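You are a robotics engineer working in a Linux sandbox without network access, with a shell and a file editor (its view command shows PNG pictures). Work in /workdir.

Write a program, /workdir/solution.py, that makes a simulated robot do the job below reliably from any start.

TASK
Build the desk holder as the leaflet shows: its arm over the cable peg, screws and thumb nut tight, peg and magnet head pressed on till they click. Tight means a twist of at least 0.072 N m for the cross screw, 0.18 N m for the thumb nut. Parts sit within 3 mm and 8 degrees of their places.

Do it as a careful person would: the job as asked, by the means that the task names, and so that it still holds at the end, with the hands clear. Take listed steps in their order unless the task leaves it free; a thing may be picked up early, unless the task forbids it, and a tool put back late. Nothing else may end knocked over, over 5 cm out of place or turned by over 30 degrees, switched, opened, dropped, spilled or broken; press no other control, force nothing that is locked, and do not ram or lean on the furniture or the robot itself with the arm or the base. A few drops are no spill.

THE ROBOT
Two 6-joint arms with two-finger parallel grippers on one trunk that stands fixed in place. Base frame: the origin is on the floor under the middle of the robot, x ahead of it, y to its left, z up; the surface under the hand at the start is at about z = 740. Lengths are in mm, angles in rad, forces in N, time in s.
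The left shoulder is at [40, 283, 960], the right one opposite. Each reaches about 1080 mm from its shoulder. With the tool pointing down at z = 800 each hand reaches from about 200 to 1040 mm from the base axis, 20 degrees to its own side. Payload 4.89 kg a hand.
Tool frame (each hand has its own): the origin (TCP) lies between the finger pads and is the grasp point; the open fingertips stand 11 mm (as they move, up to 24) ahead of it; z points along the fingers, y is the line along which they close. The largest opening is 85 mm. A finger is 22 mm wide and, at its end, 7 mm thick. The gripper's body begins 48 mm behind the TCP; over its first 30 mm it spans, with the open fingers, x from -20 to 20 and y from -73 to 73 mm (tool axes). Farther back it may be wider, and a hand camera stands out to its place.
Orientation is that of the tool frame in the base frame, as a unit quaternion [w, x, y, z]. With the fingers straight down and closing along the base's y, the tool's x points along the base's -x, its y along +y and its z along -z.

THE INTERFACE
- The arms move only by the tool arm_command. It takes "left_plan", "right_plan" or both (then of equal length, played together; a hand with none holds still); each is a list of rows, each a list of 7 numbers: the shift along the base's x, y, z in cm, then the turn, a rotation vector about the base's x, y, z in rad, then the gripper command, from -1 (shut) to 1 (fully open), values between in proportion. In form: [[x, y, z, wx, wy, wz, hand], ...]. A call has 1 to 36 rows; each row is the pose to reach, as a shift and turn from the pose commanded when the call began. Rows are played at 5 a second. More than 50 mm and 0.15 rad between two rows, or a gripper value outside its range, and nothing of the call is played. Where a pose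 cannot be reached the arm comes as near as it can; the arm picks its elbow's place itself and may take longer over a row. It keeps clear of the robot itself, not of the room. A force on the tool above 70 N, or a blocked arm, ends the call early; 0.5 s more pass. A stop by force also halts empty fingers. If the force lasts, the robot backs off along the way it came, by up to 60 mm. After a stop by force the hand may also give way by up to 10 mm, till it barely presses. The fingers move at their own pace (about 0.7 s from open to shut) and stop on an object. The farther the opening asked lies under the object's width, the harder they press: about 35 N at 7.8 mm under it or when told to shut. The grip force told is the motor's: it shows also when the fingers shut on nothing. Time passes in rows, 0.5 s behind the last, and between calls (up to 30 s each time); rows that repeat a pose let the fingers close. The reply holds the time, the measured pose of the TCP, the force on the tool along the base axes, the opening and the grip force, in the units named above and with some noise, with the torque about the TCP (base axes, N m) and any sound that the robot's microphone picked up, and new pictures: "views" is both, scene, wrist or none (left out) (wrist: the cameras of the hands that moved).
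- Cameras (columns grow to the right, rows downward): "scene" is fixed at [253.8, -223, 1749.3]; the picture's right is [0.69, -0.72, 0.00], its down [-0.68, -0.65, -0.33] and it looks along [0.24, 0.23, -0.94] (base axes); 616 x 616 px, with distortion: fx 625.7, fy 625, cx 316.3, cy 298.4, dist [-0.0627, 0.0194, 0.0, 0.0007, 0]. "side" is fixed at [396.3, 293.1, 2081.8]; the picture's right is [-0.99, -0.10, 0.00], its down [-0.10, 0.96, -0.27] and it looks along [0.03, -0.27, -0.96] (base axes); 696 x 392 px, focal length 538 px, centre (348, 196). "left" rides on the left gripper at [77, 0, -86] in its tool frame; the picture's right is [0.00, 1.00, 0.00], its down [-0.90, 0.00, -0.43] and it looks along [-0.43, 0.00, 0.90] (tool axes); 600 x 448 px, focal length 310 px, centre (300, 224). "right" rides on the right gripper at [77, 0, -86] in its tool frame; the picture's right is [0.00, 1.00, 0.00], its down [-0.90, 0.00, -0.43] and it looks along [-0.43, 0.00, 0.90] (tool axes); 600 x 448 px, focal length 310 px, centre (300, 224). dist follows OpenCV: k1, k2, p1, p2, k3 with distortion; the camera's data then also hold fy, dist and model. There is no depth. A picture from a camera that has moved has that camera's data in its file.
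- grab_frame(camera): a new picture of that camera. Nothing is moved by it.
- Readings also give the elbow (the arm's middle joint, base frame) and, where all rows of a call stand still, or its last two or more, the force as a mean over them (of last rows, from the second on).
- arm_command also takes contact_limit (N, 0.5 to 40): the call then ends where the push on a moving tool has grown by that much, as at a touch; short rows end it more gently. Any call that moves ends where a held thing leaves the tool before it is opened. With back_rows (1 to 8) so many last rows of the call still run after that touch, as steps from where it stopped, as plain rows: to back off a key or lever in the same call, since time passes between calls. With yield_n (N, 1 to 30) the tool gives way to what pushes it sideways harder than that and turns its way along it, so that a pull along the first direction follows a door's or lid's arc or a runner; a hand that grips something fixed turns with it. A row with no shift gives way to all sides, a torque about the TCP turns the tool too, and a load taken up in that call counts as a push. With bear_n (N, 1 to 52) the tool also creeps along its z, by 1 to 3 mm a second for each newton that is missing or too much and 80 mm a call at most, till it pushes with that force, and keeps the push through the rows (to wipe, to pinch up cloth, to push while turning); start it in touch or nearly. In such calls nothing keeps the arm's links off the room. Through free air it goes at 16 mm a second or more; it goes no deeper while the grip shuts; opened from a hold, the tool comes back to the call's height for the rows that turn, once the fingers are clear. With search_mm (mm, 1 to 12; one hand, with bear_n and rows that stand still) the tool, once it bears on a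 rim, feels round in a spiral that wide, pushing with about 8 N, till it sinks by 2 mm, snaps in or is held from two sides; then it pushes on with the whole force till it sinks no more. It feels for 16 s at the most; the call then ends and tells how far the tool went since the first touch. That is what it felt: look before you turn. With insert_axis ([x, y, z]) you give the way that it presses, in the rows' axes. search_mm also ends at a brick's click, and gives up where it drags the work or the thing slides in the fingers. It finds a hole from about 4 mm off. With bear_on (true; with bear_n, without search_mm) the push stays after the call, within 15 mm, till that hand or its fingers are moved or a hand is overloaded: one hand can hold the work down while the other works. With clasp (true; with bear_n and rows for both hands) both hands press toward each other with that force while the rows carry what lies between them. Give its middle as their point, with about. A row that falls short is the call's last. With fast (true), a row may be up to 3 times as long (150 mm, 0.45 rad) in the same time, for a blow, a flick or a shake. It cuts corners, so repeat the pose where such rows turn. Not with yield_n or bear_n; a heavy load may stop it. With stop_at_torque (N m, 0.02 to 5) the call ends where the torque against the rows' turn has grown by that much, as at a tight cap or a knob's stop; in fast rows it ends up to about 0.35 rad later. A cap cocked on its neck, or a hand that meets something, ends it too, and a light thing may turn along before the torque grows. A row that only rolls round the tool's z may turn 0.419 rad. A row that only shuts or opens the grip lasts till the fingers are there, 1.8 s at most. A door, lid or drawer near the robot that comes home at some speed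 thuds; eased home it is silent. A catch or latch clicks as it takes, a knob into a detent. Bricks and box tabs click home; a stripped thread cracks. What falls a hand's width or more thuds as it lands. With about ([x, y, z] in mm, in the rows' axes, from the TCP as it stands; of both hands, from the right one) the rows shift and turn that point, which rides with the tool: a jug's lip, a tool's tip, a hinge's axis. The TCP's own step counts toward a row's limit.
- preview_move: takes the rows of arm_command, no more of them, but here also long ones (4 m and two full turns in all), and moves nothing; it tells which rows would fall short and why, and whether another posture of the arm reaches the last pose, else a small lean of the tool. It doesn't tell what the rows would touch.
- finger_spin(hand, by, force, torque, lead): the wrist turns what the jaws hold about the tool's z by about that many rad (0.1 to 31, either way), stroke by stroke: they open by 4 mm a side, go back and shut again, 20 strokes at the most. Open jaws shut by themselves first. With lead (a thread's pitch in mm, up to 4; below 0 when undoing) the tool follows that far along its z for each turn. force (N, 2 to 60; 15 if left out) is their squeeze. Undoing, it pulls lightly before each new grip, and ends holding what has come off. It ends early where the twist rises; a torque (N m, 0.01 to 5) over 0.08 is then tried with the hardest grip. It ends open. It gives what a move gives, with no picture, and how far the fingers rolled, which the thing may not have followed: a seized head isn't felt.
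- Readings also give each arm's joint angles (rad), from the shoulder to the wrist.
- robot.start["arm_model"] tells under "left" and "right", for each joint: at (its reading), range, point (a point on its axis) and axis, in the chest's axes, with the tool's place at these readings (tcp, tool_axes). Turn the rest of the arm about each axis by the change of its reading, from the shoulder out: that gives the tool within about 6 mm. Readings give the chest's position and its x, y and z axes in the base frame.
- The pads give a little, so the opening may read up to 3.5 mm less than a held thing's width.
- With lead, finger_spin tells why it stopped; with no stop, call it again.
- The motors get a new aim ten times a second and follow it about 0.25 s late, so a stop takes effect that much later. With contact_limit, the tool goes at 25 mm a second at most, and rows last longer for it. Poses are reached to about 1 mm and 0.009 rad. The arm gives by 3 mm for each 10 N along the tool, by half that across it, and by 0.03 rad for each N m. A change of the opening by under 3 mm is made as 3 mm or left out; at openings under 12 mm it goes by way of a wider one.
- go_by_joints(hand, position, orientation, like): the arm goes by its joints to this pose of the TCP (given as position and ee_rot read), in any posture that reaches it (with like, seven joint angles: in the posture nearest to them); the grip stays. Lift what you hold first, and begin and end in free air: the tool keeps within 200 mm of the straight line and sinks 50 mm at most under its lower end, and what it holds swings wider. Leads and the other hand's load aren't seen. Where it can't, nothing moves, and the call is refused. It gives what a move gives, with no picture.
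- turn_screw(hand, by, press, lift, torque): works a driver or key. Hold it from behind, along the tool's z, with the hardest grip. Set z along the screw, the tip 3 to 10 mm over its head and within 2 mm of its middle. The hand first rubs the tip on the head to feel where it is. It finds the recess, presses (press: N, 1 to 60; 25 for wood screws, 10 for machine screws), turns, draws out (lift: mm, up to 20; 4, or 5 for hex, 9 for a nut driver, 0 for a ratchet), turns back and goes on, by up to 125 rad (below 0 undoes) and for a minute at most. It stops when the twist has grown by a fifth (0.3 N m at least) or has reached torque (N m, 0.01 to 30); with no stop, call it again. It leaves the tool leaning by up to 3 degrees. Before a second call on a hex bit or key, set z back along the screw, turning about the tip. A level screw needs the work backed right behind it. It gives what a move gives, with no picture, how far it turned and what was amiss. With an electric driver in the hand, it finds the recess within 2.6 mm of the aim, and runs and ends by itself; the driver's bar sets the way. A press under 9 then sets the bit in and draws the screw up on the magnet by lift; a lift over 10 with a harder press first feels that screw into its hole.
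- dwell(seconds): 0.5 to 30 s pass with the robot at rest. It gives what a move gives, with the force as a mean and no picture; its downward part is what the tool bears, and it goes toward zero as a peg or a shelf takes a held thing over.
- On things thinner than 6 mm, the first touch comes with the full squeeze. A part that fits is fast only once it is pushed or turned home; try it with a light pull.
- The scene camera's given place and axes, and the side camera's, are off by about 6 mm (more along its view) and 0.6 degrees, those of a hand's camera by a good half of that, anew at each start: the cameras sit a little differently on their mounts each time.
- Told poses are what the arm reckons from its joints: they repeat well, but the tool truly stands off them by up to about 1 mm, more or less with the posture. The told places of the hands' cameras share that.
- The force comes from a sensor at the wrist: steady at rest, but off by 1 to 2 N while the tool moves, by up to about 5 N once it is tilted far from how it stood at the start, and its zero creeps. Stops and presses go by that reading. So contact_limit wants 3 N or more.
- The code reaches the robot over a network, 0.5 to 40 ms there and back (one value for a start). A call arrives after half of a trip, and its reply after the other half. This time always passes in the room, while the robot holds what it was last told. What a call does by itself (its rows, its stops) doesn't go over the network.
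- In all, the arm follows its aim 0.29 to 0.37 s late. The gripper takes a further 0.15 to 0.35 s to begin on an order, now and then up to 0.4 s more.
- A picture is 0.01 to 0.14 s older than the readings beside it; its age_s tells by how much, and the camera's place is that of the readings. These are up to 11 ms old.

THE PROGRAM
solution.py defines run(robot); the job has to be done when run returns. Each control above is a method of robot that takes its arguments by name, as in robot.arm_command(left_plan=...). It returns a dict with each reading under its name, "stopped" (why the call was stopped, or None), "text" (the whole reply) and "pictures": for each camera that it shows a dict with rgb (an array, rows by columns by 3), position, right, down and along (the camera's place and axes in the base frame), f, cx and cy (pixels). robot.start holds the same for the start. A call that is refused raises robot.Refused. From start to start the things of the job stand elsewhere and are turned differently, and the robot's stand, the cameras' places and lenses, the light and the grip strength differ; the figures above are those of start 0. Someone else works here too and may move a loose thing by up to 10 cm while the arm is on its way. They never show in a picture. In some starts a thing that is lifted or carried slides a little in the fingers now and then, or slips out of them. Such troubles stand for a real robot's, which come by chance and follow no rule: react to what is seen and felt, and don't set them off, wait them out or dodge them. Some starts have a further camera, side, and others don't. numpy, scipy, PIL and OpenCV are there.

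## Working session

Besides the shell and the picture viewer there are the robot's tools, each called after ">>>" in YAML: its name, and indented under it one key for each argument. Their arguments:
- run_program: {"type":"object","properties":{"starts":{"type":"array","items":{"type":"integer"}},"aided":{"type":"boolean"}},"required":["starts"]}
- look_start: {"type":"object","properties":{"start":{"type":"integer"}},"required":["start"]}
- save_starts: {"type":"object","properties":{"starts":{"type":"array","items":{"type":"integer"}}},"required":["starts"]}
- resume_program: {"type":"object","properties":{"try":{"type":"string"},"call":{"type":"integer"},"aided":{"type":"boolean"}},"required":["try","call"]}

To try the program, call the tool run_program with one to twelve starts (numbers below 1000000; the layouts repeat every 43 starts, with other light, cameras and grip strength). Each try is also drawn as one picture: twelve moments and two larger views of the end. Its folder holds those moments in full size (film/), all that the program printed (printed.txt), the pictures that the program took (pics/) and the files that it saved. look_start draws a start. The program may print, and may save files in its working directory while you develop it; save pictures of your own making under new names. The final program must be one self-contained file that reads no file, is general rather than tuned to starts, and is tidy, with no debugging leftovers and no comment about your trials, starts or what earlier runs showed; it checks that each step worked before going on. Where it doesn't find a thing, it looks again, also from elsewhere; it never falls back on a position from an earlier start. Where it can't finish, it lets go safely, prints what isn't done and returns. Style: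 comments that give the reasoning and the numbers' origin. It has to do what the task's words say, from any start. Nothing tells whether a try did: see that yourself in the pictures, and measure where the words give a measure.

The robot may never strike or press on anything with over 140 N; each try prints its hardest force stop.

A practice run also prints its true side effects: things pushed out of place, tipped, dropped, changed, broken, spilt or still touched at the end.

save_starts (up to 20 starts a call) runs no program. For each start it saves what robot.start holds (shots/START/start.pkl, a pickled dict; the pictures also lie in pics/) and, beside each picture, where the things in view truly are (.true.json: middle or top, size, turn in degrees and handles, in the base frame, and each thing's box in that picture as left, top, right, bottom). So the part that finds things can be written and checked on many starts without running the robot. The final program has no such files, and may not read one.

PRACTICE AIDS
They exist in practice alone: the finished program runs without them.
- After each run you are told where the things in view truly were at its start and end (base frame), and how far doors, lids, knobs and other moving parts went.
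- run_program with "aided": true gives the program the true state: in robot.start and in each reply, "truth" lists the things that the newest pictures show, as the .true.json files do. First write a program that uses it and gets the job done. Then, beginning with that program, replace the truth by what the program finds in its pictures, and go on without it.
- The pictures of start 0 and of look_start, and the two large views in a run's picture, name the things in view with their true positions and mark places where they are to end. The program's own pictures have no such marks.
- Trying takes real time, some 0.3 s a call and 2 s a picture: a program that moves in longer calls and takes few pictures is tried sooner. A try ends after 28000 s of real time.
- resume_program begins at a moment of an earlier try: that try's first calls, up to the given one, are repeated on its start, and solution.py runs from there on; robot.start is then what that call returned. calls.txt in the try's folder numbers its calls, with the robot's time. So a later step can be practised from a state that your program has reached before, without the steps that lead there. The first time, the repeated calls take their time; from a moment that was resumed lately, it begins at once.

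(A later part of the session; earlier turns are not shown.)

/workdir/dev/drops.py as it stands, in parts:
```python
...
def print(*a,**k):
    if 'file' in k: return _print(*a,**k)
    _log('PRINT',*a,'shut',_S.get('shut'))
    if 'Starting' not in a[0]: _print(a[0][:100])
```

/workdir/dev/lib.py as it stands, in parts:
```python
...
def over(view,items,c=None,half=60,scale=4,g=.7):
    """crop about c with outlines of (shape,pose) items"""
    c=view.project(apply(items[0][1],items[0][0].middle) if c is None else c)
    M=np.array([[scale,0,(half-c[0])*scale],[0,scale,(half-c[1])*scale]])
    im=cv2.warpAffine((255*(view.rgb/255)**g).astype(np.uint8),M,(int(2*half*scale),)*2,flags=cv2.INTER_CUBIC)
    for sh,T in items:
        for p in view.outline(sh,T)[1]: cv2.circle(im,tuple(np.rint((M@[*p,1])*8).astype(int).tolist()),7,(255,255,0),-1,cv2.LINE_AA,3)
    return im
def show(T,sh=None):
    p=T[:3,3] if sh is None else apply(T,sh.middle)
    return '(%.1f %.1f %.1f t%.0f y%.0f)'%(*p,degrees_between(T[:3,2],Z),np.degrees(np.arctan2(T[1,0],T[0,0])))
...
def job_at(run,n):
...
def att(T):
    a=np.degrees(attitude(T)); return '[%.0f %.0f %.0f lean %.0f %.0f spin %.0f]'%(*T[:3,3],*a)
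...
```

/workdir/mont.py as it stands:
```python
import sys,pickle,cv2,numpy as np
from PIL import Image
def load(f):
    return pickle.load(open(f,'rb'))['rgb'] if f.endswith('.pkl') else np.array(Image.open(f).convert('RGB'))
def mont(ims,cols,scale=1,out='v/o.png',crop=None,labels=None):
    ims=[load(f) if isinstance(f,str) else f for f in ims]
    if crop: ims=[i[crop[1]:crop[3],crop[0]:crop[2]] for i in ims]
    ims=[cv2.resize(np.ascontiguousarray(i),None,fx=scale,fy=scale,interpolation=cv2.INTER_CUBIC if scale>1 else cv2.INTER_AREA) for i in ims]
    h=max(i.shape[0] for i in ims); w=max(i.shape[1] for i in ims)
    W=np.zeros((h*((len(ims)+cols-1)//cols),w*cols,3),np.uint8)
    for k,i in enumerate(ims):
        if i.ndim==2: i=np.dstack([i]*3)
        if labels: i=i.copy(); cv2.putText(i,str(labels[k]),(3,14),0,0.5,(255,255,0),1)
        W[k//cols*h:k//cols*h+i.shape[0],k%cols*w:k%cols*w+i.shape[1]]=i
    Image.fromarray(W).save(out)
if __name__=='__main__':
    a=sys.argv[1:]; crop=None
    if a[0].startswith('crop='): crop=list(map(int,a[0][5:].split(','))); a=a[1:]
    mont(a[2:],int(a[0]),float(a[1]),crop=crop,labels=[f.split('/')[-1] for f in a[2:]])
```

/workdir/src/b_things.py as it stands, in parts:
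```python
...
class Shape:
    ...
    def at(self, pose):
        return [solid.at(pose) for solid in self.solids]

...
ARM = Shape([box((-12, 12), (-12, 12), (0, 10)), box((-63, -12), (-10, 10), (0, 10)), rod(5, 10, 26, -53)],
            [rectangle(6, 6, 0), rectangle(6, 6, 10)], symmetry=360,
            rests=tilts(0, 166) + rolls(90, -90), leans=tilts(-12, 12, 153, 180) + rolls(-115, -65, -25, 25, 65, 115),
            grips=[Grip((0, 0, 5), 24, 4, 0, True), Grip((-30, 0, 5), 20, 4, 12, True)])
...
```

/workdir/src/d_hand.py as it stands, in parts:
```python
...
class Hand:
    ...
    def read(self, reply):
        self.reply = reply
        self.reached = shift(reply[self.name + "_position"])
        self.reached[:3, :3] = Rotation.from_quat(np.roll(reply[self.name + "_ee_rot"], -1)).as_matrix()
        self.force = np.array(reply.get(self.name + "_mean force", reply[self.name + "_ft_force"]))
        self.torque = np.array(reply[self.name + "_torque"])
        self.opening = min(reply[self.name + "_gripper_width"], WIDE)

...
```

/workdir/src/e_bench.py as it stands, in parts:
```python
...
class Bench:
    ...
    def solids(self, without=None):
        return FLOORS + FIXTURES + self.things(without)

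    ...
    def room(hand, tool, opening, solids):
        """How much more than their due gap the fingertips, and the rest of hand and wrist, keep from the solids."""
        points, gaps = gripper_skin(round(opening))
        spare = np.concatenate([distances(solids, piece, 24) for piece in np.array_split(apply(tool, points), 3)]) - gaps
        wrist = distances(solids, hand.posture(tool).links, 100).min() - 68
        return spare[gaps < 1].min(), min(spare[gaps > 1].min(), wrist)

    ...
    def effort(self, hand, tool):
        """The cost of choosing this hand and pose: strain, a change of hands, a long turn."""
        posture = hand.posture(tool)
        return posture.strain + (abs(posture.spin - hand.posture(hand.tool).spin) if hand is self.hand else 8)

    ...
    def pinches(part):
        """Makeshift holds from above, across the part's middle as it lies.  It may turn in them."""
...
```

>>> run_program:
  starts: [44,45,46,47,50,52,53,55]
  aided: true

```text
start 44: the program ran to its end; ended at 3532 s after 2096 calls; force stops 0; side effects: none; picture: runs/035_start44/film.png
truly, at the start (base frame, mm): flanged column middle [463.0, 187.0, 815.0], turned 180.0 degrees; foot cover middle [318.0, -3.0, 759.0], turned 156.0 degrees; holder arm middle [510.0, -160.0, 773.0], turned -90.0 degrees; nylon washer middle [395.0, -160.0, 762.0], turned -90.0 degrees; cross screw middle [415.0, 140.0, 771.0], turned -90.0 degrees; cross screw middle [415.0, 90.0, 771.0], turned -90.0 degrees; thumb nut middle [338.0, -248.0, 759.0], turned -107.0 degrees; magnet head middle [520.0, -323.0, 761.0], turned 34.0 degrees; cable peg middle [475.0, 52.0, 764.0], turned -130.0 degrees; cross screwdriver middle [453.0, 228.0, 854.0], turned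 81.0 degrees; desk holder leaflet middle [731.0, -81.0, 873.0], turned -92.0 degrees; green-sealed box middle [548.0, 435.0, 807.0], turned -90.0 degrees; weighted base middle [475.0, -30.0, 758.0], turned -90.0 degrees; red-sealed box middle [606.0, 433.0, 807.0], turned -90.0 degrees; desk holder pallet middle [435.0, -30.0, 781.0], turned -90.0 degrees; blue-sealed box middle [664.0, 435.0, 807.0], turned -90.0 degrees
truly, at the end (base frame, mm): flanged column middle [412.0, -31.0, 797.0], turned -90.0 degrees; foot cover middle [464.0, -31.0, 779.0], turned 91.0 degrees; holder arm middle [351.0, -31.0, 792.0], turned -90.0 degrees; nylon washer middle [395.0, -160.0, 762.0], turned -90.0 degrees; thumb nut middle [338.0, -248.0, 759.0], turned -107.0 degrees; magnet head middle [520.0, -323.0, 761.0], turned 34.0 degrees; cable peg middle [620.0, 73.0, 750.0], turned 90.0 degrees; green-sealed box middle [548.0, 435.0, 807.0], turned -90.0 degrees; red-sealed box middle [606.0, 433.0, 807.0], turned -90.0 degrees; export carton back wall middle [660.0, 685.0, 751.0], turned to 178.0 degrees (shut 90.0, open 0.0); blue-sealed box middle [664.0, 435.0, 807.0], turned -90.0 degrees
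truly, parts that move: export carton back wall turns from 90 (shut) to 0 (open) degrees: 178 at the start, 178 to 178 on the way, 178 at the end; export carton back bottom flap turns from 90 (shut) to 0 (open) degrees: 0 at the start, 0 to 0 on the way, 0 at the end; export carton right bottom flap turns from 90 (shut) to 0 (open) degrees: -0 at the start, -0 to -0 on the way, -0 at the end; export carton left bottom flap turns from 90 (shut) to 0 (open) degrees: 0 at the start, 0 to 0 on the way, 0 at the end
Stopped at arm: it failed each time.  Not done: arm.

start 45: the program ran to its end; ended at 1036 s after 699 calls; force stops 0; side effects: none; picture: runs/035_start45/film.png
truly, at the start (base frame, mm): flanged column middle [398.0, 180.0, 815.0], turned 49.0 degrees; foot cover middle [371.0, 19.0, 759.0], turned 67.0 degrees; holder arm middle [560.0, -160.0, 773.0], turned -90.0 degrees; nylon washer middle [445.0, -160.0, 762.0], turned -90.0 degrees; cross screw middle [465.0, 90.0, 771.0], turned -90.0 degrees; thumb nut middle [402.0, -221.0, 759.0], turned 121.0 degrees; magnet head middle [509.0, -224.0, 761.0], turned -30.0 degrees; cable peg middle [477.0, 176.0, 764.0], turned 14.0 degrees; cross screwdriver middle [503.0, 228.0, 854.0], turned 81.0 degrees; desk holder leaflet middle [791.0, -103.0, 873.0], turned -81.0 degrees; red-sealed box middle [656.0, 433.0, 807.0], turned -90.0 degrees; blue-sealed box middle [714.0, 435.0, 807.0], turned -90.0 degrees; green-sealed box middle [598.0, 435.0, 807.0], turned -90.0 degrees; orange-sealed box middle [772.0, 433.0, 807.0], turned -90.0 degrees; weighted base middle [525.0, -30.0, 758.0], turned -90.0 degrees; ribbed foam stand middle [685.0, 435.0, 757.0], turned -90.0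 degrees
truly, at the end (base frame, mm): flanged column middle [550.0, -30.0, 824.0], turned -90.0 degrees; foot cover middle [550.0, -30.0, 768.0], turned -90.0 degrees; holder arm middle [524.0, -30.0, 878.0], turned -90.0 degrees; nylon washer middle [445.0, -160.0, 762.0], turned -90.0 degrees; thumb nut middle [402.0, -221.0, 759.0], turned 121.0 degrees; magnet head middle [509.0, -224.0, 761.0], turned -30.0 degrees; cable peg middle [506.0, 122.0, 762.0], turned 28.0 degrees; green-sealed box middle [598.0, 435.0, 807.0], turned -90.0 degrees; red-sealed box middle [656.0, 433.0, 807.0], turned -90.0 degrees
truly, parts that move: export carton back bottom flap turns from 90 (shut) to 0 (open) degrees: 0 at the start, 0 to 0 on the way, 0 at the end; export carton right bottom flap turns from 90 (shut) to 0 (open) degrees: -0 at the start, -0 to -0 on the way, -0 at the end
The desk holder is built.

start 46: the program ran to its end; ended at 794 s after 530 calls; force stops 0; side effects: none; picture: runs/035_start46/film.png
truly, at the start (base frame, mm): flanged column middle [409.0, 219.0, 815.0], turned 19.0 degrees; foot cover middle [640.0, 164.0, 759.0], turned 151.0 degrees; holder arm middle [610.0, -160.0, 773.0], turned -90.0 degrees; nylon washer middle [495.0, -160.0, 762.0], turned -90.0 degrees; cross screw middle [515.0, 140.0, 771.0], turned -90.0 degrees; cross screw middle [515.0, 90.0, 771.0], turned -90.0 degrees; thumb nut middle [435.0, 25.0, 759.0], turned 113.0 degrees; magnet head middle [574.0, -333.0, 761.0], turned -146.0 degrees; cable peg middle [624.0, -207.0, 764.0], turned -64.0 degrees; cross screwdriver middle [553.0, 228.0, 854.0], turned 81.0 degrees; green-sealed box middle [648.0, 435.0, 807.0], turned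 -90.0 degrees; weighted base middle [575.0, -30.0, 758.0], turned -90.0 degrees; red-sealed box middle [706.0, 433.0, 807.0], turned -90.0 degrees; desk holder leaflet middle [838.0, 21.0, 873.0], turned -89.0 degrees; desk holder pallet middle [535.0, -30.0, 781.0], turned -90.0 degrees; blue-sealed box middle [764.0, 435.0, 807.0], turned -90.0 degrees
truly, at the end (base frame, mm): flanged column middle [600.0, -30.0, 824.0], turned -90.0 degrees; foot cover middle [600.0, -30.0, 768.0], turned 90.0 degrees; holder arm middle [574.0, -30.0, 878.0], turned -90.0 degrees; nylon washer middle [495.0, -160.0, 762.0], turned -90.0 degrees; thumb nut middle [435.0, 25.0, 759.0], turned 113.0 degrees; magnet head middle [574.0, -333.0, 761.0], turned -146.0 degrees; cable peg middle [624.0, -207.0, 764.0], turned -64.0 degrees; green-sealed box middle [648.0, 435.0, 807.0], turned -90.0 degrees
truly, parts that move: export carton back bottom flap turns from 90 (shut) to 0 (open) degrees: 0 at the start, 0 to 0 on the way, 0 at the end; export carton right bottom flap turns from 90 (shut) to 0 (open) degrees: -0 at the start, -0 to -0 on the way, -0 at the end
The desk holder is built.

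start 47: the program ran to its end; ended at 1287 s after 891 calls; force stops 0; side effects: none; picture: runs/035_start47/film.png
truly, at the start (base frame, mm): flanged column middle [668.0, 64.0, 815.0], turned 93.0 degrees; foot cover middle [377.0, -78.0, 759.0], turned -76.0 degrees; holder arm middle [610.0, -160.0, 773.0], turned -90.0 degrees; nylon washer middle [495.0, -160.0, 762.0], turned -90.0 degrees; cross screw middle [515.0, 140.0, 771.0], turned -90.0 degrees; cross screw middle [515.0, 90.0, 771.0], turned -90.0 degrees; thumb nut middle [380.0, 25.0, 759.0], turned 64.0 degrees; magnet head middle [467.0, -330.0, 761.0], turned 12.0 degrees; cable peg middle [631.0, -279.0, 764.0], turned -133.0 degrees; cross screwdriver middle [553.0, 229.0, 854.0], turned 81.0 degrees; weighted base middle [575.0, -30.0, 758.0], turned -90.0 degrees; desk holder pallet middle [535.0, -30.0, 781.0], turned -90.0 degrees; green-sealed box middle [648.0, 435.0, 807.0], turned -90.0 degrees; red-sealed box middle [706.0, 433.0, 807.0], turned -90.0 degrees; blue-sealed box middle [764.0, 435.0, 807.0], turned -90.0 degrees
truly, at the end (base frame, mm): flanged column middle [600.0, -30.0, 824.0], turned 90.0 degrees; foot cover middle [377.0, -78.0, 759.0], turned -76.0 degrees; holder arm middle [540.0, -123.0, 765.0], turned -95.0 degrees; nylon washer middle [495.0, -160.0, 762.0], turned -90.0 degrees; cross screw middle [515.0, 140.0, 771.0], turned -90.0 degrees; cross screw middle [515.0, 90.0, 771.0], turned -90.0 degrees; thumb nut middle [380.0, 25.0, 759.0], turned 64.0 degrees; magnet head middle [467.0, -330.0, 761.0], turned 12.0 degrees; cable peg middle [631.0, -279.0, 764.0], turned -133.0 degrees; green-sealed box middle [648.0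, 435.0, 807.0], turned -90.0 degrees
truly, parts that move: export carton back bottom flap turns from 90 (shut) to 0 (open) degrees: 0 at the start, 0 to 0 on the way, 0 at the end; export carton right bottom flap turns from 90 (shut) to 0 (open) degrees: -0 at the start, -0 to -0 on the way, -0 at the end
Stopped at drop arm: the arm was not found.  Not done: drop arm, drop foot cover, drop foot cover, d

start 50: the program ran to its end; ended at 1313 s after 797 calls; force stops 0; side effects: none; picture: runs/035_start50/film.png
truly, at the start (base frame, mm): flanged column middle [744.0, -202.0, 815.0], turned 81.0 degrees; foot cover middle [458.0, -202.0, 759.0], turned -166.0 degrees; holder arm middle [660.0, -160.0, 773.0], turned -90.0 degrees; nylon washer middle [545.0, -160.0, 762.0], turned -90.0 degrees; cross screw middle [565.0, 140.0, 771.0], turned -90.0 degrees; cross screw middle [565.0, 90.0, 771.0], turned -90.0 degrees; thumb nut middle [446.0, -74.0, 759.0], turned -177.0 degrees; magnet head middle [631.0, -350.0, 756.0], turned -111.0 degrees; cable peg middle [508.0, -325.0, 764.0], turned -75.0 degrees; cross screwdriver middle [603.0, 228.0, 854.0], turned 81.0 degrees; weighted base middle [625.0, -30.0, 758.0], turned -90.0 degrees; desk holder pallet middle [585.0, -30.0, 781.0], turned -90.0 degrees; desk holder leaflet middle [908.0, 46.0, 873.0], turned -85.0 degrees; green-sealed box middle [698.0, 435.0, 807.0], turned -90.0 degrees; red-sealed box middle [756.0, 433.0, 807.0], turned -90.0 degrees; blue-sealed box middle [814.0, 435.0, 807.0], turned -90.0 degrees
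truly, at the end (base frame, mm): flanged column middle [650.0, -30.0, 824.0], turned 90.0 degrees; foot cover middle [650.0, -30.0, 768.0], turned 90.0 degrees; holder arm middle [795.0, 7.0, 752.0], turned -82.0 degrees; nylon washer middle [540.0, -153.0, 760.0], turned -85.0 degrees; cross screw middle [565.0, 140.0, 771.0], turned -90.0 degrees; cross screw middle [565.0, 90.0, 771.0], turned -90.0 degrees; thumb nut middle [446.0, -74.0, 759.0], turned -177.0 degrees; magnet head middle [631.0, -350.0, 755.0], turned -110.0 degrees; cable peg middle [508.0, -325.0, 764.0], turned -75.0 degrees; export carton back bottom flap middle [696.0, 685.0, 751.0], turned to 0.0 degrees (shut 90.0, open 0.0); green-sealed box middle [698.0, 435.0, 807.0], turned -90.0 degrees
truly, parts that move: export carton back bottom flap turns from 90 (shut) to 0 (open) degrees: 0 at the start, 0 to 0 on the way, 0 at the end; export carton right bottom flap turns from 90 (shut) to 0 (open) degrees: -0 at the start, -0 to -0 on the way, -0 at the end
Stopped at arm: it failed each time.  Not done: arm.

start 52: the program ran to its end; ended at 1428 s after 1012 calls; force stops 0; side effects: none; picture: runs/035_start52/film.png
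truly, at the start (base frame, mm): flanged column middle [539.0, 219.0, 815.0], turned -106.0 degrees; foot cover middle [286.0, 209.0, 759.0], turned 69.0 degrees; holder arm middle [460.0, -110.0, 773.0], turned -90.0 degrees; nylon washer middle [345.0, -110.0, 762.0], turned -90.0 degrees; cross screw middle [365.0, 190.0, 771.0], turned -90.0 degrees; cross screw middle [365.0, 140.0, 771.0], turned -90.0 degrees; thumb nut middle [329.0, -41.0, 759.0], turned -62.0 degrees; magnet head middle [281.0, -266.0, 761.0], turned -57.0 degrees; cable peg middle [588.0, -6.0, 752.0], turned -142.0 degrees; cross screwdriver middle [403.0, 278.0, 854.0], turned 81.0 degrees; green-sealed box middle [498.0, 485.0, 807.0], turned -90.0 degrees; desk holder leaflet middle [698.0, -57.0, 873.0], turned -94.0 degrees; red-sealed box middle [556.0, 483.0, 807.0], turned -90.0 degrees; blue-sealed box middle [614.0, 485.0, 807.0], turned -90.0 degrees; weighted base middle [425.0, 20.0, 758.0], turned -90.0 degrees; orange-sealed box middle [672.0, 483.0, 807.0], turned -90.0 degrees
truly, at the end (base frame, mm): flanged column middle [450.0, 20.0, 824.0], turned -90.0 degrees; foot cover middle [286.0, 209.0, 759.0], turned 69.0 degrees; holder arm middle [561.0, 38.0, 753.0], turned 178.0 degrees; nylon washer middle [345.0, -110.0, 762.0], turned -90.0 degrees; cross screw middle [365.0, 190.0, 771.0], turned -90.0 degrees; cross screw middle [365.0, 140.0, 771.0], turned -90.0 degrees; thumb nut middle [329.0, -41.0, 759.0], turned -62.0 degrees; magnet head middle [281.0, -266.0, 761.0], turned -57.0 degrees; cable peg middle [591.0, 26.0, 750.0], turned 145.0 degrees; green-sealed box middle [498.0, 485.0, 807.0], turned -90.0 degrees; red-sealed box middle [556.0,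 483.0, 807.0], turned -90.0 degrees; blue-sealed box middle [614.0, 485.0, 807.0], turned -90.0 degrees; orange-sealed box middle [672.0, 483.0, 807.0], turned -90.0 degrees; ribbed foam stand middle [585.0, 485.0, 757.0], turned -90.0 degrees; cross screwdriver middle [403.0, 278.0, 854.0], turned 81.0 degrees
truly, parts that move: export carton right wall turns from 90 (shut) to 0 (open) degrees: 2 at the start, 2 to 2 on the way, 2 at the end; export carton back wall turns from 90 (shut) to 0 (open) degrees: 178 at the start, 178 to 178 on the way, 178 at the end; export carton back bottom flap turns from 90 (shut) to 0 (open) degrees: 0 at the start, 0 to 0 on the way, 0 at the end; export carton right bottom flap turns from 90 (shut) to 0 (open) degrees: -0 at the start, -0 to -0 on the way, -0 at the end
Stopped at drop arm: it failed each time.  Not done: drop arm, drop arm, drop foot cover, drop foot

start 53: the program ran to its end; ended at 1271 s after 847 calls; force stops 0; side effects: none; picture: runs/035_start53/film.png
truly, at the start (base frame, mm): flanged column middle [588.0, 226.0, 815.0], turned 82.0 degrees; foot cover middle [286.0, 190.0, 759.0], turned 124.0 degrees; holder arm middle [510.0, -60.0, 773.0], turned -90.0 degrees; nylon washer middle [395.0, -60.0, 762.0], turned -90.0 degrees; cross screw middle [415.0, 240.0, 771.0], turned -90.0 degrees; cross screw middle [415.0, 190.0, 771.0], turned -90.0 degrees; thumb nut middle [460.0, -248.0, 753.0], turned 54.0 degrees; magnet head middle [365.0, -6.0, 761.0], turned 1.0 degrees; cable peg middle [287.0, -70.0, 764.0], turned -130.0 degrees; cross screwdriver middle [453.0, 329.0, 854.0], turned 81.0 degrees; desk holder leaflet middle [740.0, 208.0, 873.0], turned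 -91.0 degrees; red-sealed box middle [606.0, 533.0, 807.0], turned -90.0 degrees; blue-sealed box middle [664.0, 535.0, 807.0], turned -90.0 degrees; green-sealed box middle [548.0, 535.0, 807.0], turned -90.0 degrees; orange-sealed box middle [722.0, 533.0, 807.0], turned -90.0 degrees; ribbed foam stand middle [635.0, 535.0, 757.0], turned -90.0 degrees
truly, at the end (base frame, mm): flanged column middle [500.0, 70.0, 824.0], turned 90.0 degrees; foot cover middle [500.0, 70.0, 768.0], turned 89.0 degrees; holder arm middle [474.0, 71.0, 878.0], turned -90.0 degrees; nylon washer middle [395.0, -60.0, 762.0], turned -90.0 degrees; cross screw middle [415.0, 241.0, 771.0], turned -91.0 degrees; cross screw middle [415.0, 189.0, 771.0], turned -93.0 degrees; thumb nut middle [460.0, -248.0, 753.0], turned 54.0 degrees; magnet head middle [365.0, -6.0, 761.0], turned 1.0 degrees; cable peg middle [287.0, -70.0, 764.0], turned -130.0 degrees; green-sealed box middle [548.0, 535.0, 807.0], turned -90.0 degrees; red-sealed box middle [606.0, 533.0, 807.0], turned -90.0 degrees; blue-sealed box middle [664.0, 535.0, 807.0], turned -90.0 degrees; cross screwdriver middle [455.0, 319.0, 854.0], turned -90.0 degrees; export carton back bottom flap middle [546.0, 785.0, 751.0], turned to 0.0 degrees (shut 90.0, open 0.0); ribbed foam stand middle [635.0, 535.0, 757.0], turned -90.0 degrees; orange-sealed box middle [722.0, 533.0, 807.0], turned -90.0 degrees
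truly, parts that move: export carton back bottom flap turns from 90 (shut) to 0 (open) degrees: 0 at the start, 0 to 0 on the way, 0 at the end; export carton right bottom flap turns from 90 (shut) to 0 (open) degrees: -0 at the start, -0 to -0 on the way, -0 at the end; export carton back wall turns from 90 (shut) to 0 (open) degrees: 178 at the start, 178 to 178 on the way, 178 at the end
The desk holder is built.

start 55: the program ran to its end; ended at 810 s after 535 calls; force stops 0; side effects: none; picture: runs/035_start55/film.png
truly, at the start (base frame, mm): flanged column middle [372.0, -58.0, 815.0], turned 69.0 degrees; foot cover middle [308.0, 7.0, 759.0], turned -97.0 degrees; holder arm middle [510.0, -210.0, 773.0], turned -90.0 degrees; nylon washer middle [395.0, -210.0, 762.0], turned -90.0 degrees; cross screw middle [415.0, 90.0, 771.0], turned -90.0 degrees; thumb nut middle [296.0, -287.0, 759.0], turned 160.0 degrees; magnet head middle [362.0, -323.0, 761.0], turned 110.0 degrees; cable peg middle [311.0, 124.0, 764.0], turned -17.0 degrees; cross screwdriver middle [453.0, 179.0, 854.0], turned 81.0 degrees; red-sealed box middle [606.0, 383.0, 807.0], turned -90.0 degrees; blue-sealed box middle [664.0, 385.0, 807.0], turned -90.0 degrees; green-sealed box middle [548.0, 385.0, 807.0], turned -90.0 degrees; desk holder leaflet middle [709.0, -44.0, 873.0], turned -90.0 degrees; orange-sealed box middle [722.0, 383.0, 807.0], turned -90.0 degrees; ribbed foam stand middle [635.0, 385.0, 757.0], turned -90.0 degrees; weighted base middle [475.0, -80.0, 758.0], turned -90.0 degrees
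truly, at the end (base frame, mm): flanged column middle [500.0, -80.0, 824.0], turned 90.0 degrees; foot cover middle [500.0, -80.0, 768.0], turned -89.0 degrees; holder arm middle [474.0, -80.0, 878.0], turned -90.0 degrees; nylon washer middle [395.0, -210.0, 762.0], turned -90.0 degrees; cross screw middle [415.0, 90.0, 771.0], turned -90.0 degrees; cross screw middle [415.0, 40.0, 771.0], turned -90.0 degrees; thumb nut middle [296.0, -287.0, 759.0], turned 160.0 degrees; magnet head middle [362.0, -323.0, 761.0], turned 110.0 degrees; cable peg middle [311.0, 124.0, 764.0], turned -17.0 degrees; export carton back bottom flap middle [546.0, 635.0, 751.0], turned to 0.0 degrees (shut 90.0, open 0.0); export carton right bottom flap middle [550.0, 605.0, 744.0], turned to -0.0 degrees (shut 90.0, open 0.0); green-sealed box middle [548.0, 385.0, 807.0], turned -90.0 degrees; export carton front bottom flap middle [546.0, 785.0, 742.0], turned to 0.0 degrees (shut 90.0, open 0.0); export carton left bottom flap middle [550.0, 815.0, 748.0], turned to 0.0 degrees (shut 90.0, open 0.0); export carton back wall middle [660.0, 635.0, 751.0], turned to 178.0 degrees (shut 90.0, open 0.0); export carton right wall middle [660.0, 605.0, 744.0], turned to 2.0 degrees (shut 90.0, open 0.0)
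truly, parts that move: export carton back bottom flap turns from 90 (shut) to 0 (open) degrees: 0 at the start, 0 to 0 on the way, 0 at the end; export carton right bottom flap turns from 90 (shut) to 0 (open) degrees: -0 at the start, -0 to -0 on the way, -0 at the end; export carton front bottom flap turns from 90 (shut) to 0 (open) degrees: 0 at the start, 0 to 0 on the way, 0 at the end; export carton left bottom flap turns from 90 (shut) to 0 (open) degrees: 0 at the start, 0 to 0 on the way, 0 at the end; export carton back wall turns from 90 (shut) to 0 (open) degrees: 178 at the start, 178 to 178 on the way, 178 at the end; export carton right wall turns from 90 (shut) to 0 (open) degrees: 2 at the start, 2 to 2 on the way, 2 at the end
The desk holder is built.
```

```bash
cd /workdir; python3 dev/cyc.py 'runs/035_*' arm | cut -c1-900; python3 dev/cyc.py 'runs/035_*' screwdriver | cut -c1-500;  python3 dev/cyc.py 'runs/035_*' "foot cover" | cut -c1-300; grep -h "is_in_bore" runs/035_*/log.txt | awk '{print $NF}' | tr '\n' ' '
```

```text
## runs/035_start44
300: v32(32,-164,13 t0 s.65 e1.1) [0>0 w24.0 a-0.0 F] w24.0 OK
337: w35.2 OK
## runs/035_start45
142: v21(77,-129,21 t0 s.64 e1.1) [0>0 w24.0 a-0.0 F] w24.0 OK
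182: v24(53,-108,15 t92 s.59 e0.9) [0>0 w11.6 a0.0] w10.0 <held thing left tool> v27(61,-110,12 t90 s.52 e0.4) [0>0 w11.1 a0.0] w10.0 L7.2 v31(100,148,12 t90 s.56 e1.0) <there is no way to grip arm> v33(124,150,13 t0 s.52 e1.0) [0>0 w24.0 a-0.0 F] w24.0 OK
353: w34.8 OK
## runs/035_start46
148: - v23(140,-162,13 t0 s.61 e0.7) [0>0 w24.0 a-0.0 F] w24.0 OK
206: v26(133,-145,13 t0 s.68 e1.1) [0>0 w24.0 a-0.0 F] w24.0 OK
247: w34.8 OK
## runs/035_start47
145: v21(64,-107,16 t17 s.69 e0.7) [0>0 w22.4 a0.0] MISS0.0 v24(65,-102,13 t0 s.69 e0.7) [0>0 w20.0 a0.0 F] w20.8 OK
215: - v29(6,-92,13 t0 s.64 e0.5) [0>0 w21.0 a0.0] MISS0.0 v32(6,-92,13 t0 s.67 e0.4) [0>0 w20.9 a0.0] MISS0.0 v35(6,-92,13 t0 s.68 e1.1) [0>0 w21.0 a0.0] MISS0.0 v38(6,-93,13 t0 s.67 e1.0) <there is no way to grip arm> v40(6,-93,13 t0 s.65 e1.0) [0>0 w21.0 a0.0] MISS0.0 v43(6,-93,13 t0 s.67 e1.0) [0>0 w20.9 a0.0] MISS0.0 v46(6,-94,13 t0 s.66 e0.7) [0>0 w20.9 a-0.0] MISS0.0 v49(6,-93,13 t0 s.66 e1.0) <there is no way to grip arm> - v107(6,-93,13 t0 s.70 e1.0) [0>0 w20.9 a0.0] MISS0.0 - STOP
## runs/035_start50
168: - v27(137,-151,13 t0 s.66 e1.0) [0>0 w24.0 a-0.0 F] w24.1 OK
222: v30(139,-152,13 t0 s.64 e1.3) [0>0 w24.0 a-0.0 F] w24.1 OK
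260: w34.6 OK
## runs/035_start52
156: - v27(176,18,1 t0 s.60 e0.9) <there is no way to grip arm> v29(176,18,1 t0 s.65 e1.2) <there is no way to grip arm> v31(176,18,1 t0 s.56 e1.1) <there is no way to grip arm> v33(176,18,1 t0 s.63 e1.4) <there is no way to grip arm> v35(176,18,1 t0 s.57 e1.3) <there is no way to grip arm> v37(176,18,1 t0 s.65 e1.3) <there is no way to grip arm> - v41(176,18,1 t0 s.61 e1.3) <there is no way to grip arm> - v59(176,18,1 t0 s.65 e1.2) <there is no way to grip arm> - v103(228,52,9 t63 s.49 e63.3 T0) <there is no room for hand> v105(228,38,15 t72 s.39 e57.7 T0) <there is no way to grip arm> - v117(176,18,1 t0 s.68 e1.2) <there is no way to grip arm> - v141(-209,102,-4 t127 s.42 e394.9 T0) <there is no way to grip arm> v143(-214,97,-20 t91 s.45 e399.2 T0) <there is no room for hand> - v181(176,42,1 t0 s.47 e25.3) <there is no way to grip arm> STOP
## runs/035_start53
174: - v27(116,-103,12 t90 s.50 e1.9) [0>0 w11.9 a0.0] w10.0 L-1.1 v31(-20,-229,12 t90 s.50 e2.0) <there is no way to grip arm> v37(-43,-238,13 t0 s.62 e1.7) [0>0 w24.0 a-0.0 F] w24.0 OK
358: - v42(-50,-305,13 t0 s.60 e1.6) [0>0 w24.0 a-0.0 F] w24.0 OK
412: w34.8 OK
## runs/035_start55
136: v21(77,-130,21 t0 s.67 e0.6) [0>0 w24.0 a-0.0 F] w24.0 OK
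169: - v26(114,-200,12 t90 s.52 e0.8) [0>0 w11.6 a0.0] w9.9 L0.8 v30(100,149,12 t90 s.58 e1.1) <there is no way to grip arm> v32(77,156,13 t0 s.70 e1.5) [0>0 w24.0 a-0.0 F] w24.0 OK
336: w34.7 OK
## runs/035_start44
468: - v47(55,228,12 t85 s.51 e4.7 T157) [20>65 w30.5 a-0.0] w33.6 L66.7 L70.2 L62.9 <held thing left tool> v58(18,256,102 t1 s.69 e3.8 T85) [1>0 w30.5 a0.0 F] w32.0 OK
646: - v68(10,117,16 t83 s.58 e3.4 T4) [21>65 w30.5 a0.0] w32.0 L0.6 v73(20,252,102 t2 s.67 e3.9 T87) [1>0 w30.5 a0.0 F] w32.0 L-0.1 v78(18,255,102 t1 s.73 e3.8 T86) OK
## runs/035_start45
529: v48(18,255,102 t1 s.76 e3.3 T87) [1>0 w30.5 a0.0 F] w30.0 OK
569: - v62(-92,198,12 t85 s.55 e3.5 T0) [30>55 w30.5 a0.0] w33.5 L1.4 v67(20,256,102 t0 s.71 e4.2 T87) [0>0 w30.5 a0.0 F] w33.2 L0.2 v72(19,256,102 t1 s.71 e3.9 T87) OK
## runs/035_start46
469: v47(18,255,102 t1 s.74 e3.7 T87) [1>0 w30.5 a0.0 F] w29.9 OK
508: v51(18,255,102 t1 s.73 e4.0 T86) [1>0 w30.5 a0.0 F] w29.9 L0.1 v56(18,256,102 t1 s.73 e3.2 T86) OK
## runs/035_start47
## runs/035_start50
402: - v45(-120,118,12 t85 s.61 e4.4) [30>55 w30.5 a0.0] w30.0 L2.3 v50(19,252,102 t2 s.71 e4.0 T85) [2>0 w30.5 a0.0 F] w30.0 OK
532: - v56(-25,280,12 t85 s.61 e3.8 T22) [50>35 w30.5 a0.0] w33.7 L71.4 L1.4 v62(17,255,102 t1 s.73 e3.5 T88) [1>0 w30.5 a0.0 F] w33.3 L-0.0 v67(19,253,102 t1 s.74 e4.1 T87) OK
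## runs/035_start52
## runs/035_start53
666: - v73(-36,173,12 t85 s.56 e4.9 T157) [0>0 w30.5 a-5.0] w33.1 L-0.2 v78(-119,190,12 t85 s.59 e4.7 T157) [30>55 w30.5 a0.0] w33.6 L3.3 v83(19,254,102 t0 s.67 e3.9 T87) [0>0 w30.5 a0.0 F] w32.9 OK
867: - v89(-1,67,19 t80 s.50 e4.3) [56>25 w30.5 a5.0] w30.0 L1.5 v94(20,252,102 t2 s.78 e3.4 T89) [1>0 w30.5 a0.0 F] w30.0 L0.0 v99(20,253,102 t1 s.72 e4.0 T88) OK
## runs/035_start55
467: v45(18,256,102 t1 s.73 e4.1 T87) [1>0 w30.5 a0.0 F] w29.1 OK
505: - v51(-99,244,12 t85 s.57 e3.5 T0) [30>55 w30.5 a0.0] w33.6 L1.4 v56(22,254,102 t2 s.70 e4.2 T85) [1>0 w30.5 a0.0 F] w33.6 L0.0 v61(20,252,102 t2 s.67 e4.2 T86) OK
## runs/035_start44
384: v38(-68,21,11 t6 s.72 e0.8) [14>18 w35.0 a-5.0 F] w34.9 OK
429: w29.1 OK
## runs/035_start45
402: v39(-52,26,7 t0 s.73 e0.7) <there is no way to grip foot> v41(-75,26,7 t0 s.82 e0.7) [18>18 w35.0 a-5.0 F] w34.8 OK
491: w29.2 OK
## runs/035_start46
314: v36(88,59,17 t12 s.69 e0.6) [7>6 w35.0 a0.0] w34.8 L0.6 v40(120,150,7 t0 s.70 e0.2) [25>25 w35.0 a0.0 F] w34.8 OK
430: w29.3 OK
## runs/035_start47
## runs/035_start50
307: v36(-92,-130,7 t0 s.78 e0.6) [18>18 w35.0 a-5.0 F] w34.6 OK
358: w29.0 OK
## runs/035_start52
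## runs/035_start53
457: - v50(-67,51,7 t180 s.72 e1.2 T180) [35>55 w35.0 a8.5] w34.8 L-0.2 v54(-99,50,44 t90 s.77 e1.1) [26>64 w35.0 a-8.5] w34.8 L0.3 v58(-120,150,7 t0 s.75 e0.6) [18>18 w35.0 a-5.0 F] w34.8 OK
612: w29.2 OK
## runs/035_start55
383: v38(-127,91,7 t0 s.72 e1.1) [25>25 w35.0 a0.0 F] w35.2 OK
432: w29.1 OK
True True True True True True True True True True True True True 
```

```bash
cd /workdir && ./lg 035 44 "===== cover" 44 190 "track|candid"; echo; ./lg 035 50 "===== arm" 30 170 "track|candid"
```

```text
  840 ===== cover #529 cpu 218
  846 measure [column] -> -0.34 [fit(65.1 -0.2 8.7 t0.1 y0.3) s0.76 m854 fit(65.1 -0.2 8.5 t0.0 y0.4) s0.77 m860] v80 true(65 0 72 t0)
  853 inspect [foot cover] -> mid(-64.2 19.2 11.0 t5.2 y136.1) s0.82 v82 true(-64 19 12 t5)
  853 plan [foot cover] left pick[-36 -10 35 lean 17 13 spin -43] put[65 -42 37 lean 25 0 spin -90] open49 grip[-33   0   9]/2.5 w35.0 a0.0 final=1 v82
  877 pick [foot cover] v83 (-63.6 19.1 4.0 t5.2 y136.1) w34.9
  886 check_hold v84 d [ 0.03  0.09 -0.27] [-0.    0.16 -0.  ] fit(65.2 0.2 149.1 t0.0 y90.4) s0.84 m382
  906 lower [] -> 0.37 
  916 measure [foot cover] -> 0.11 [fit(65.3 -0.1 9.1 t0.2 y90.3) s0.88 m623 fit(65.4 -0.1 9.3 t0.9 y90.3) s0.88 m627] v86 true(65 0 16 t0)
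  916 ===== arm #581 cpu 229
  922 inspect [arm] -> mid(34.9 -163.8 13.0 t0.0 y-2.2) s0.72 v88 true(34 -164 14 t0)
  922 plan [arm] left pick[60 -165 25 lean 0 0 spin -2] put[65 0 139 lean 0 0 spin 0] open38 grip[0 0 5]/4.0 w24.0 a-0.0 final=1 v88
  944 pick [arm] v89 (60.5 -164.7 0.0 t0.0 y-1.7) w24.0
  954 check_hold v90 d [0.36 0.01 0.49] [ 0.02  0.03 -0.  ] fit(65.3 0.0 148.5 t0.1 y0.2) s0.67 m367
  967 lower [] -> 1.28 
  978 measure [arm] -> inf [fit(65.3 -1.0 117.3 t0.0 y-2.2) s0.13 m-166 fit(69.8 -4.7 112.8 t1.3 y-1.7) s0.15 m-123] v92 true(-82 -1 40 t70)
  984 measure [arm] -> inf [fit(65.4 0.2 114.7 t0.0 y0.8) s0.14 m-139 fit(68.1 -3.7 112.1 t2.1 y-0.2) s0.17 m-98] v94 true(-82 -1 40 t70)
  990 inspect [arm] -> mid(27.6 4.7 20.4 t93.9 y-89.1) s0.44 v96 true(-82 -1 41 t70)
  990 plan [arm] v96
 1002 plan [arm] right pick[16 14 38 lean -19 -5 spin 105] put[-112 39 29 lean -19 -5 spin 105] open29 grip[-23.   1.   5.]/5.0 w15.9 a5.0 final=0 v96
 1008 !! pick Retry the arm is no longer where it was v97 
 1017 inspect [arm] v99 true(-81 -1 41 t70)
 1038 inspect [arm] v101 true(-81 -1 40 t70)
 1047 inspect [arm] v103 true(-81 -1 40 t70)
 1058 inspect [arm] v105 true(-81 -1 40 t70)
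 1067 inspect [arm] v107 true(-81 -1 40 t70)
 1119 inspect [arm] -> mid(35.6 4.0 20.8 t114.6 y-89.0) s0.41 v113 true(-81 -1 40 t70)
 1119 plan [arm] v113
 1153 inspect [arm] v115 true(-84 -1 41 t73)
 1178 inspect [arm] v117 true(-84 -1 41 t73)
 1198 inspect [arm] v119 true(-83 -1 40 t73)
 1206 inspect [arm] v121 true(-83 -1 40 t73)
 1216 inspect [arm] v123 true(-83 -1 40 t73)
 1266 inspect [arm] v129 true(-83 -1 40 t73)
 1277 inspect [arm] v131 true(-83 -1 40 t73)
 1315 inspect [arm] v135 true(-83 -1 40 t73)
 1328 inspect [arm] v137 true(-83 -1 40 t73)
 1339 inspect [arm] -> mid(57.6 -324.0 10.3 t118.5 y-0.1) s0.38 v139 true(-83 -1 40 t73)
 1339 plan [arm] v139
 1339 plan [arm] right pick[49 -331 30 lean 0 0 spin 0] put[-108 23 30 lean 0 0 spin 0] open32 grip[-25.   3.   7.]/5.0 w18.4 a-8.5 final=0 v139
 1351 !! pick Retry the arm is no longer where it was v140 
 1360 inspect [arm] v142 true(-83 -1 40 t73)
 1380 inspect [arm] v144 true(-84 -1 40 t73)
 1389 inspect [arm] v146 true(-84 -1 40 t73)
 1398 inspect [arm] v148 true(-84 -1 40 t73)

  774 ===== arm #525 cpu 165
  780 inspect [arm] v77 true(215 54 0 t90)
  809 inspect [arm] v79 true(215 54 0 t90)
  822 inspect [arm] v81 true(215 54 0 t90)
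  836 inspect [arm] v83 true(215 54 0 t90)
  845 inspect [arm] v85 true(215 54 0 t90)
  897 inspect [arm] -> mid(215.3 53.0 0.0 t90.0 y-84.1) s0.48 v91 true(215 53 1 t90)
  897 plan [arm] v91
  926 inspect [arm] -> mid(216.5 34.8 0.9 t90.0 y-84.1) s0.47 v93 true(217 35 1 t90)
  926 plan [arm] v93
  955 inspect [arm] -> mid(217.4 34.5 -0.0 t90.0 y-84.4) s0.50 v95 true(217 35 1 t90)
  955 plan [arm] v95
  983 inspect [arm] -> mid(218.8 16.3 0.0 t90.0 y-83.8) s0.51 v97 true(219 17 1 t90)
  983 plan [arm] v97
 1009 inspect [arm] -> mid(221.7 -4.2 -0.0 t90.0 y-84.4) s0.47 v99 true(221 -4 1 t90)
 1009 plan [arm] v99
 1034 inspect [arm] -> mid(222.6 -21.9 -0.0 t90.0 y-84.0) s0.49 v101 true(222 -22 1 t90)
 1034 plan [arm] v101
 1062 inspect [arm] -> mid(223.9 -40.7 -0.0 t90.0 y-84.9) s0.48 v103 true(223 -40 1 t90)
 1062 plan [arm] v103
 1100 inspect [arm] -> mid(223.7 -40.4 0.0 t90.0 y-86.4) s0.47 v105 true(224 -39 0 t90)
 1100 plan [arm] v105
 1130 inspect [arm] -> mid(227.1 -59.6 -0.0 t90.0 y-84.8) s0.43 v107 true(227 -57 0 t90)
 1130 plan [arm] v107
 1159 inspect [arm] -> mid(224.0 -44.7 -0.0 t90.0 y-82.9) s0.44 v109 true(224 -43 0 t90)
 1159 plan [arm] v109
 1191 inspect [arm] -> mid(221.1 -30.0 0.0 t90.0 y-80.2) s0.45 v111 true(221 -28 0 t90)
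 1191 plan [arm] v111
 1222 inspect [arm] -> mid(218.0 -14.1 0.0 t90.0 y-79.4) s0.47 v113 true(218 -12 0 t90)
 1222 plan [arm] v113
```

```bash
cd /workdir && grep -h "survey" runs/035_start50/log.txt | cut -c1-100; cat > /tmp/a7.py <<'E'
exec(open('/workdir/dev/lib.py').read())
R='runs/035_start50'; j,v=job_at(R,92); p=j.arm
print(show(p.pose,ARM),p.pose[:3,2],show(j.leaflet.pose))
for c,pose,hold,grip in j.pinches(p):
    for h in j.hands:
        T=pose@hold; print(h.name,att(T),'%.0f'%grip.width,'%.1f'%j.effort(h,T),np.round(j.room(h,T,grip.width+7,j.solids(p)),1),np.round(j.room(h,T,grip.width+7,ARM.at(pose)),1))
mont([over(v,[(ARM,p.pose)],half=200,scale=1.5)],1)
E
python3 /tmp/a7.py | head -30
```

```text
   47 survey [] -> None (304.5 74.5 118.2 t27.0 y5.0)
  863 survey [0] -> None (304.5 74.5 118.2 t27.0 y5.0)
(215.3 53.0 0.0 t90 y-84) [-0.99 -0.1  -0.  ] (304.5 74.5 118.2 t27 y5)
right [224 51 20 lean 0 0 spin 75] 16 16.0 [ -8.1 -10.1] [ 0.8 18. ]
left [224 51 20 lean 0 0 spin 75] 16 6.3 [ -8.1 -10.1] [ 0.8 18. ]
right [222 44 19 lean 19 -5 spin 75] 16 8.0 [ -8.2 -10.1] [-0.2 10.6]
left [222 44 19 lean 19 -5 spin 75] 16 11.4 [ -8.2 -10.1] [-0.2 10.6]
right [226 57 19 lean -19 5 spin 75] 16 inf [ -8.  -10.4] [-0.3 12.6]
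left [226 57 19 lean -19 5 spin 75] 16 2.7 [ -8.  -10.4] [-0.3 12.6]
right [221 39 17 lean 34 -9 spin 75] 16 8.0 [-7.9 -7.9] [-1.9  3. ]
left [221 39 17 lean 34 -9 spin 75] 16 16.1 [-7.9 -7.9] [-1.9  3. ]
right [227 62 17 lean -34 9 spin 75] 16 inf [ -8.1 -13.4] [-1.7  4.7]
left [227 62 17 lean -34 9 spin 75] 16 1.8 [ -8.1 -13.4] [-1.7  4.7]
right [223 53 20 lean 0 0 spin 90] 11 16.2 [ -8.1 -10.4] [ 2.1 18. ]
left [223 53 20 lean 0 0 spin 90] 11 6.7 [ -8.1 -10.4] [ 2.1 18. ]
right [223 46 19 lean 20 -0 spin 90] 11 8.2 [ -8.1 -10.4] [ 1.6 10.4]
left [223 46 19 lean 20 -0 spin 90] 11 16.5 [ -8.1 -10.4] [ 1.6 10.4]
right [223 60 19 lean -20 0 spin 90] 11 inf [ -8.  -10.5] [ 1.7 12.4]
left [223 60 19 lean -20 0 spin 90] 11 2.8 [ -8.  -10.5] [ 1.7 12.4]
right [223 41 17 lean 35 -0 spin 90] 11 8.2 [ -8.  -10.4] [1.1 2.6]
left [223 41 17 lean 35 -0 spin 90] 11 inf [ -8.  -10.4] [1.1 2.6]
right [223 65 17 lean -35 0 spin 90] 11 inf [ -8.1 -10.4] [1.2 4.6]
left [223 65 17 lean -35 0 spin 90] 11 2.7 [ -8.1 -10.4] [1.2 4.6]
right [223 55 20 lean 0 0 spin 105] 13 16.9 [ -8.2 -10.4] [ 2.3 18. ]
left [223 55 20 lean 0 0 spin 105] 13 7.3 [ -8.2 -10.4] [ 2.3 18. ]
right [225 48 19 lean 19 5 spin 105] 13 12.9 [ -8.2 -10.5] [ 1.6 10.5]
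left [225 48 19 lean 19 5 spin 105] 13 inf [ -8.2 -10.5] [ 1.6 10.5]
right [221 62 19 lean -19 -5 spin 105] 13 22.4 [-7.9 -9.8] [ 1.9 12.5]
left [221 62 19 lean -19 -5 spin 105] 13 3.7 [-7.9 -9.8] [ 1.9 12.5]
right [226 43 17 lean 34 9 spin 105] 13 11.2 [ -8.1 -13.3] [0.7 2.6]
left [226 43 17 lean 34 9 spin 105] 13 inf [ -8.1 -13.3] [0.7 2.6]
right [220 67 17 lean -34 -9 spin 105] 13 inf [ -8.1 -10.3] [1.2 4.6]
```

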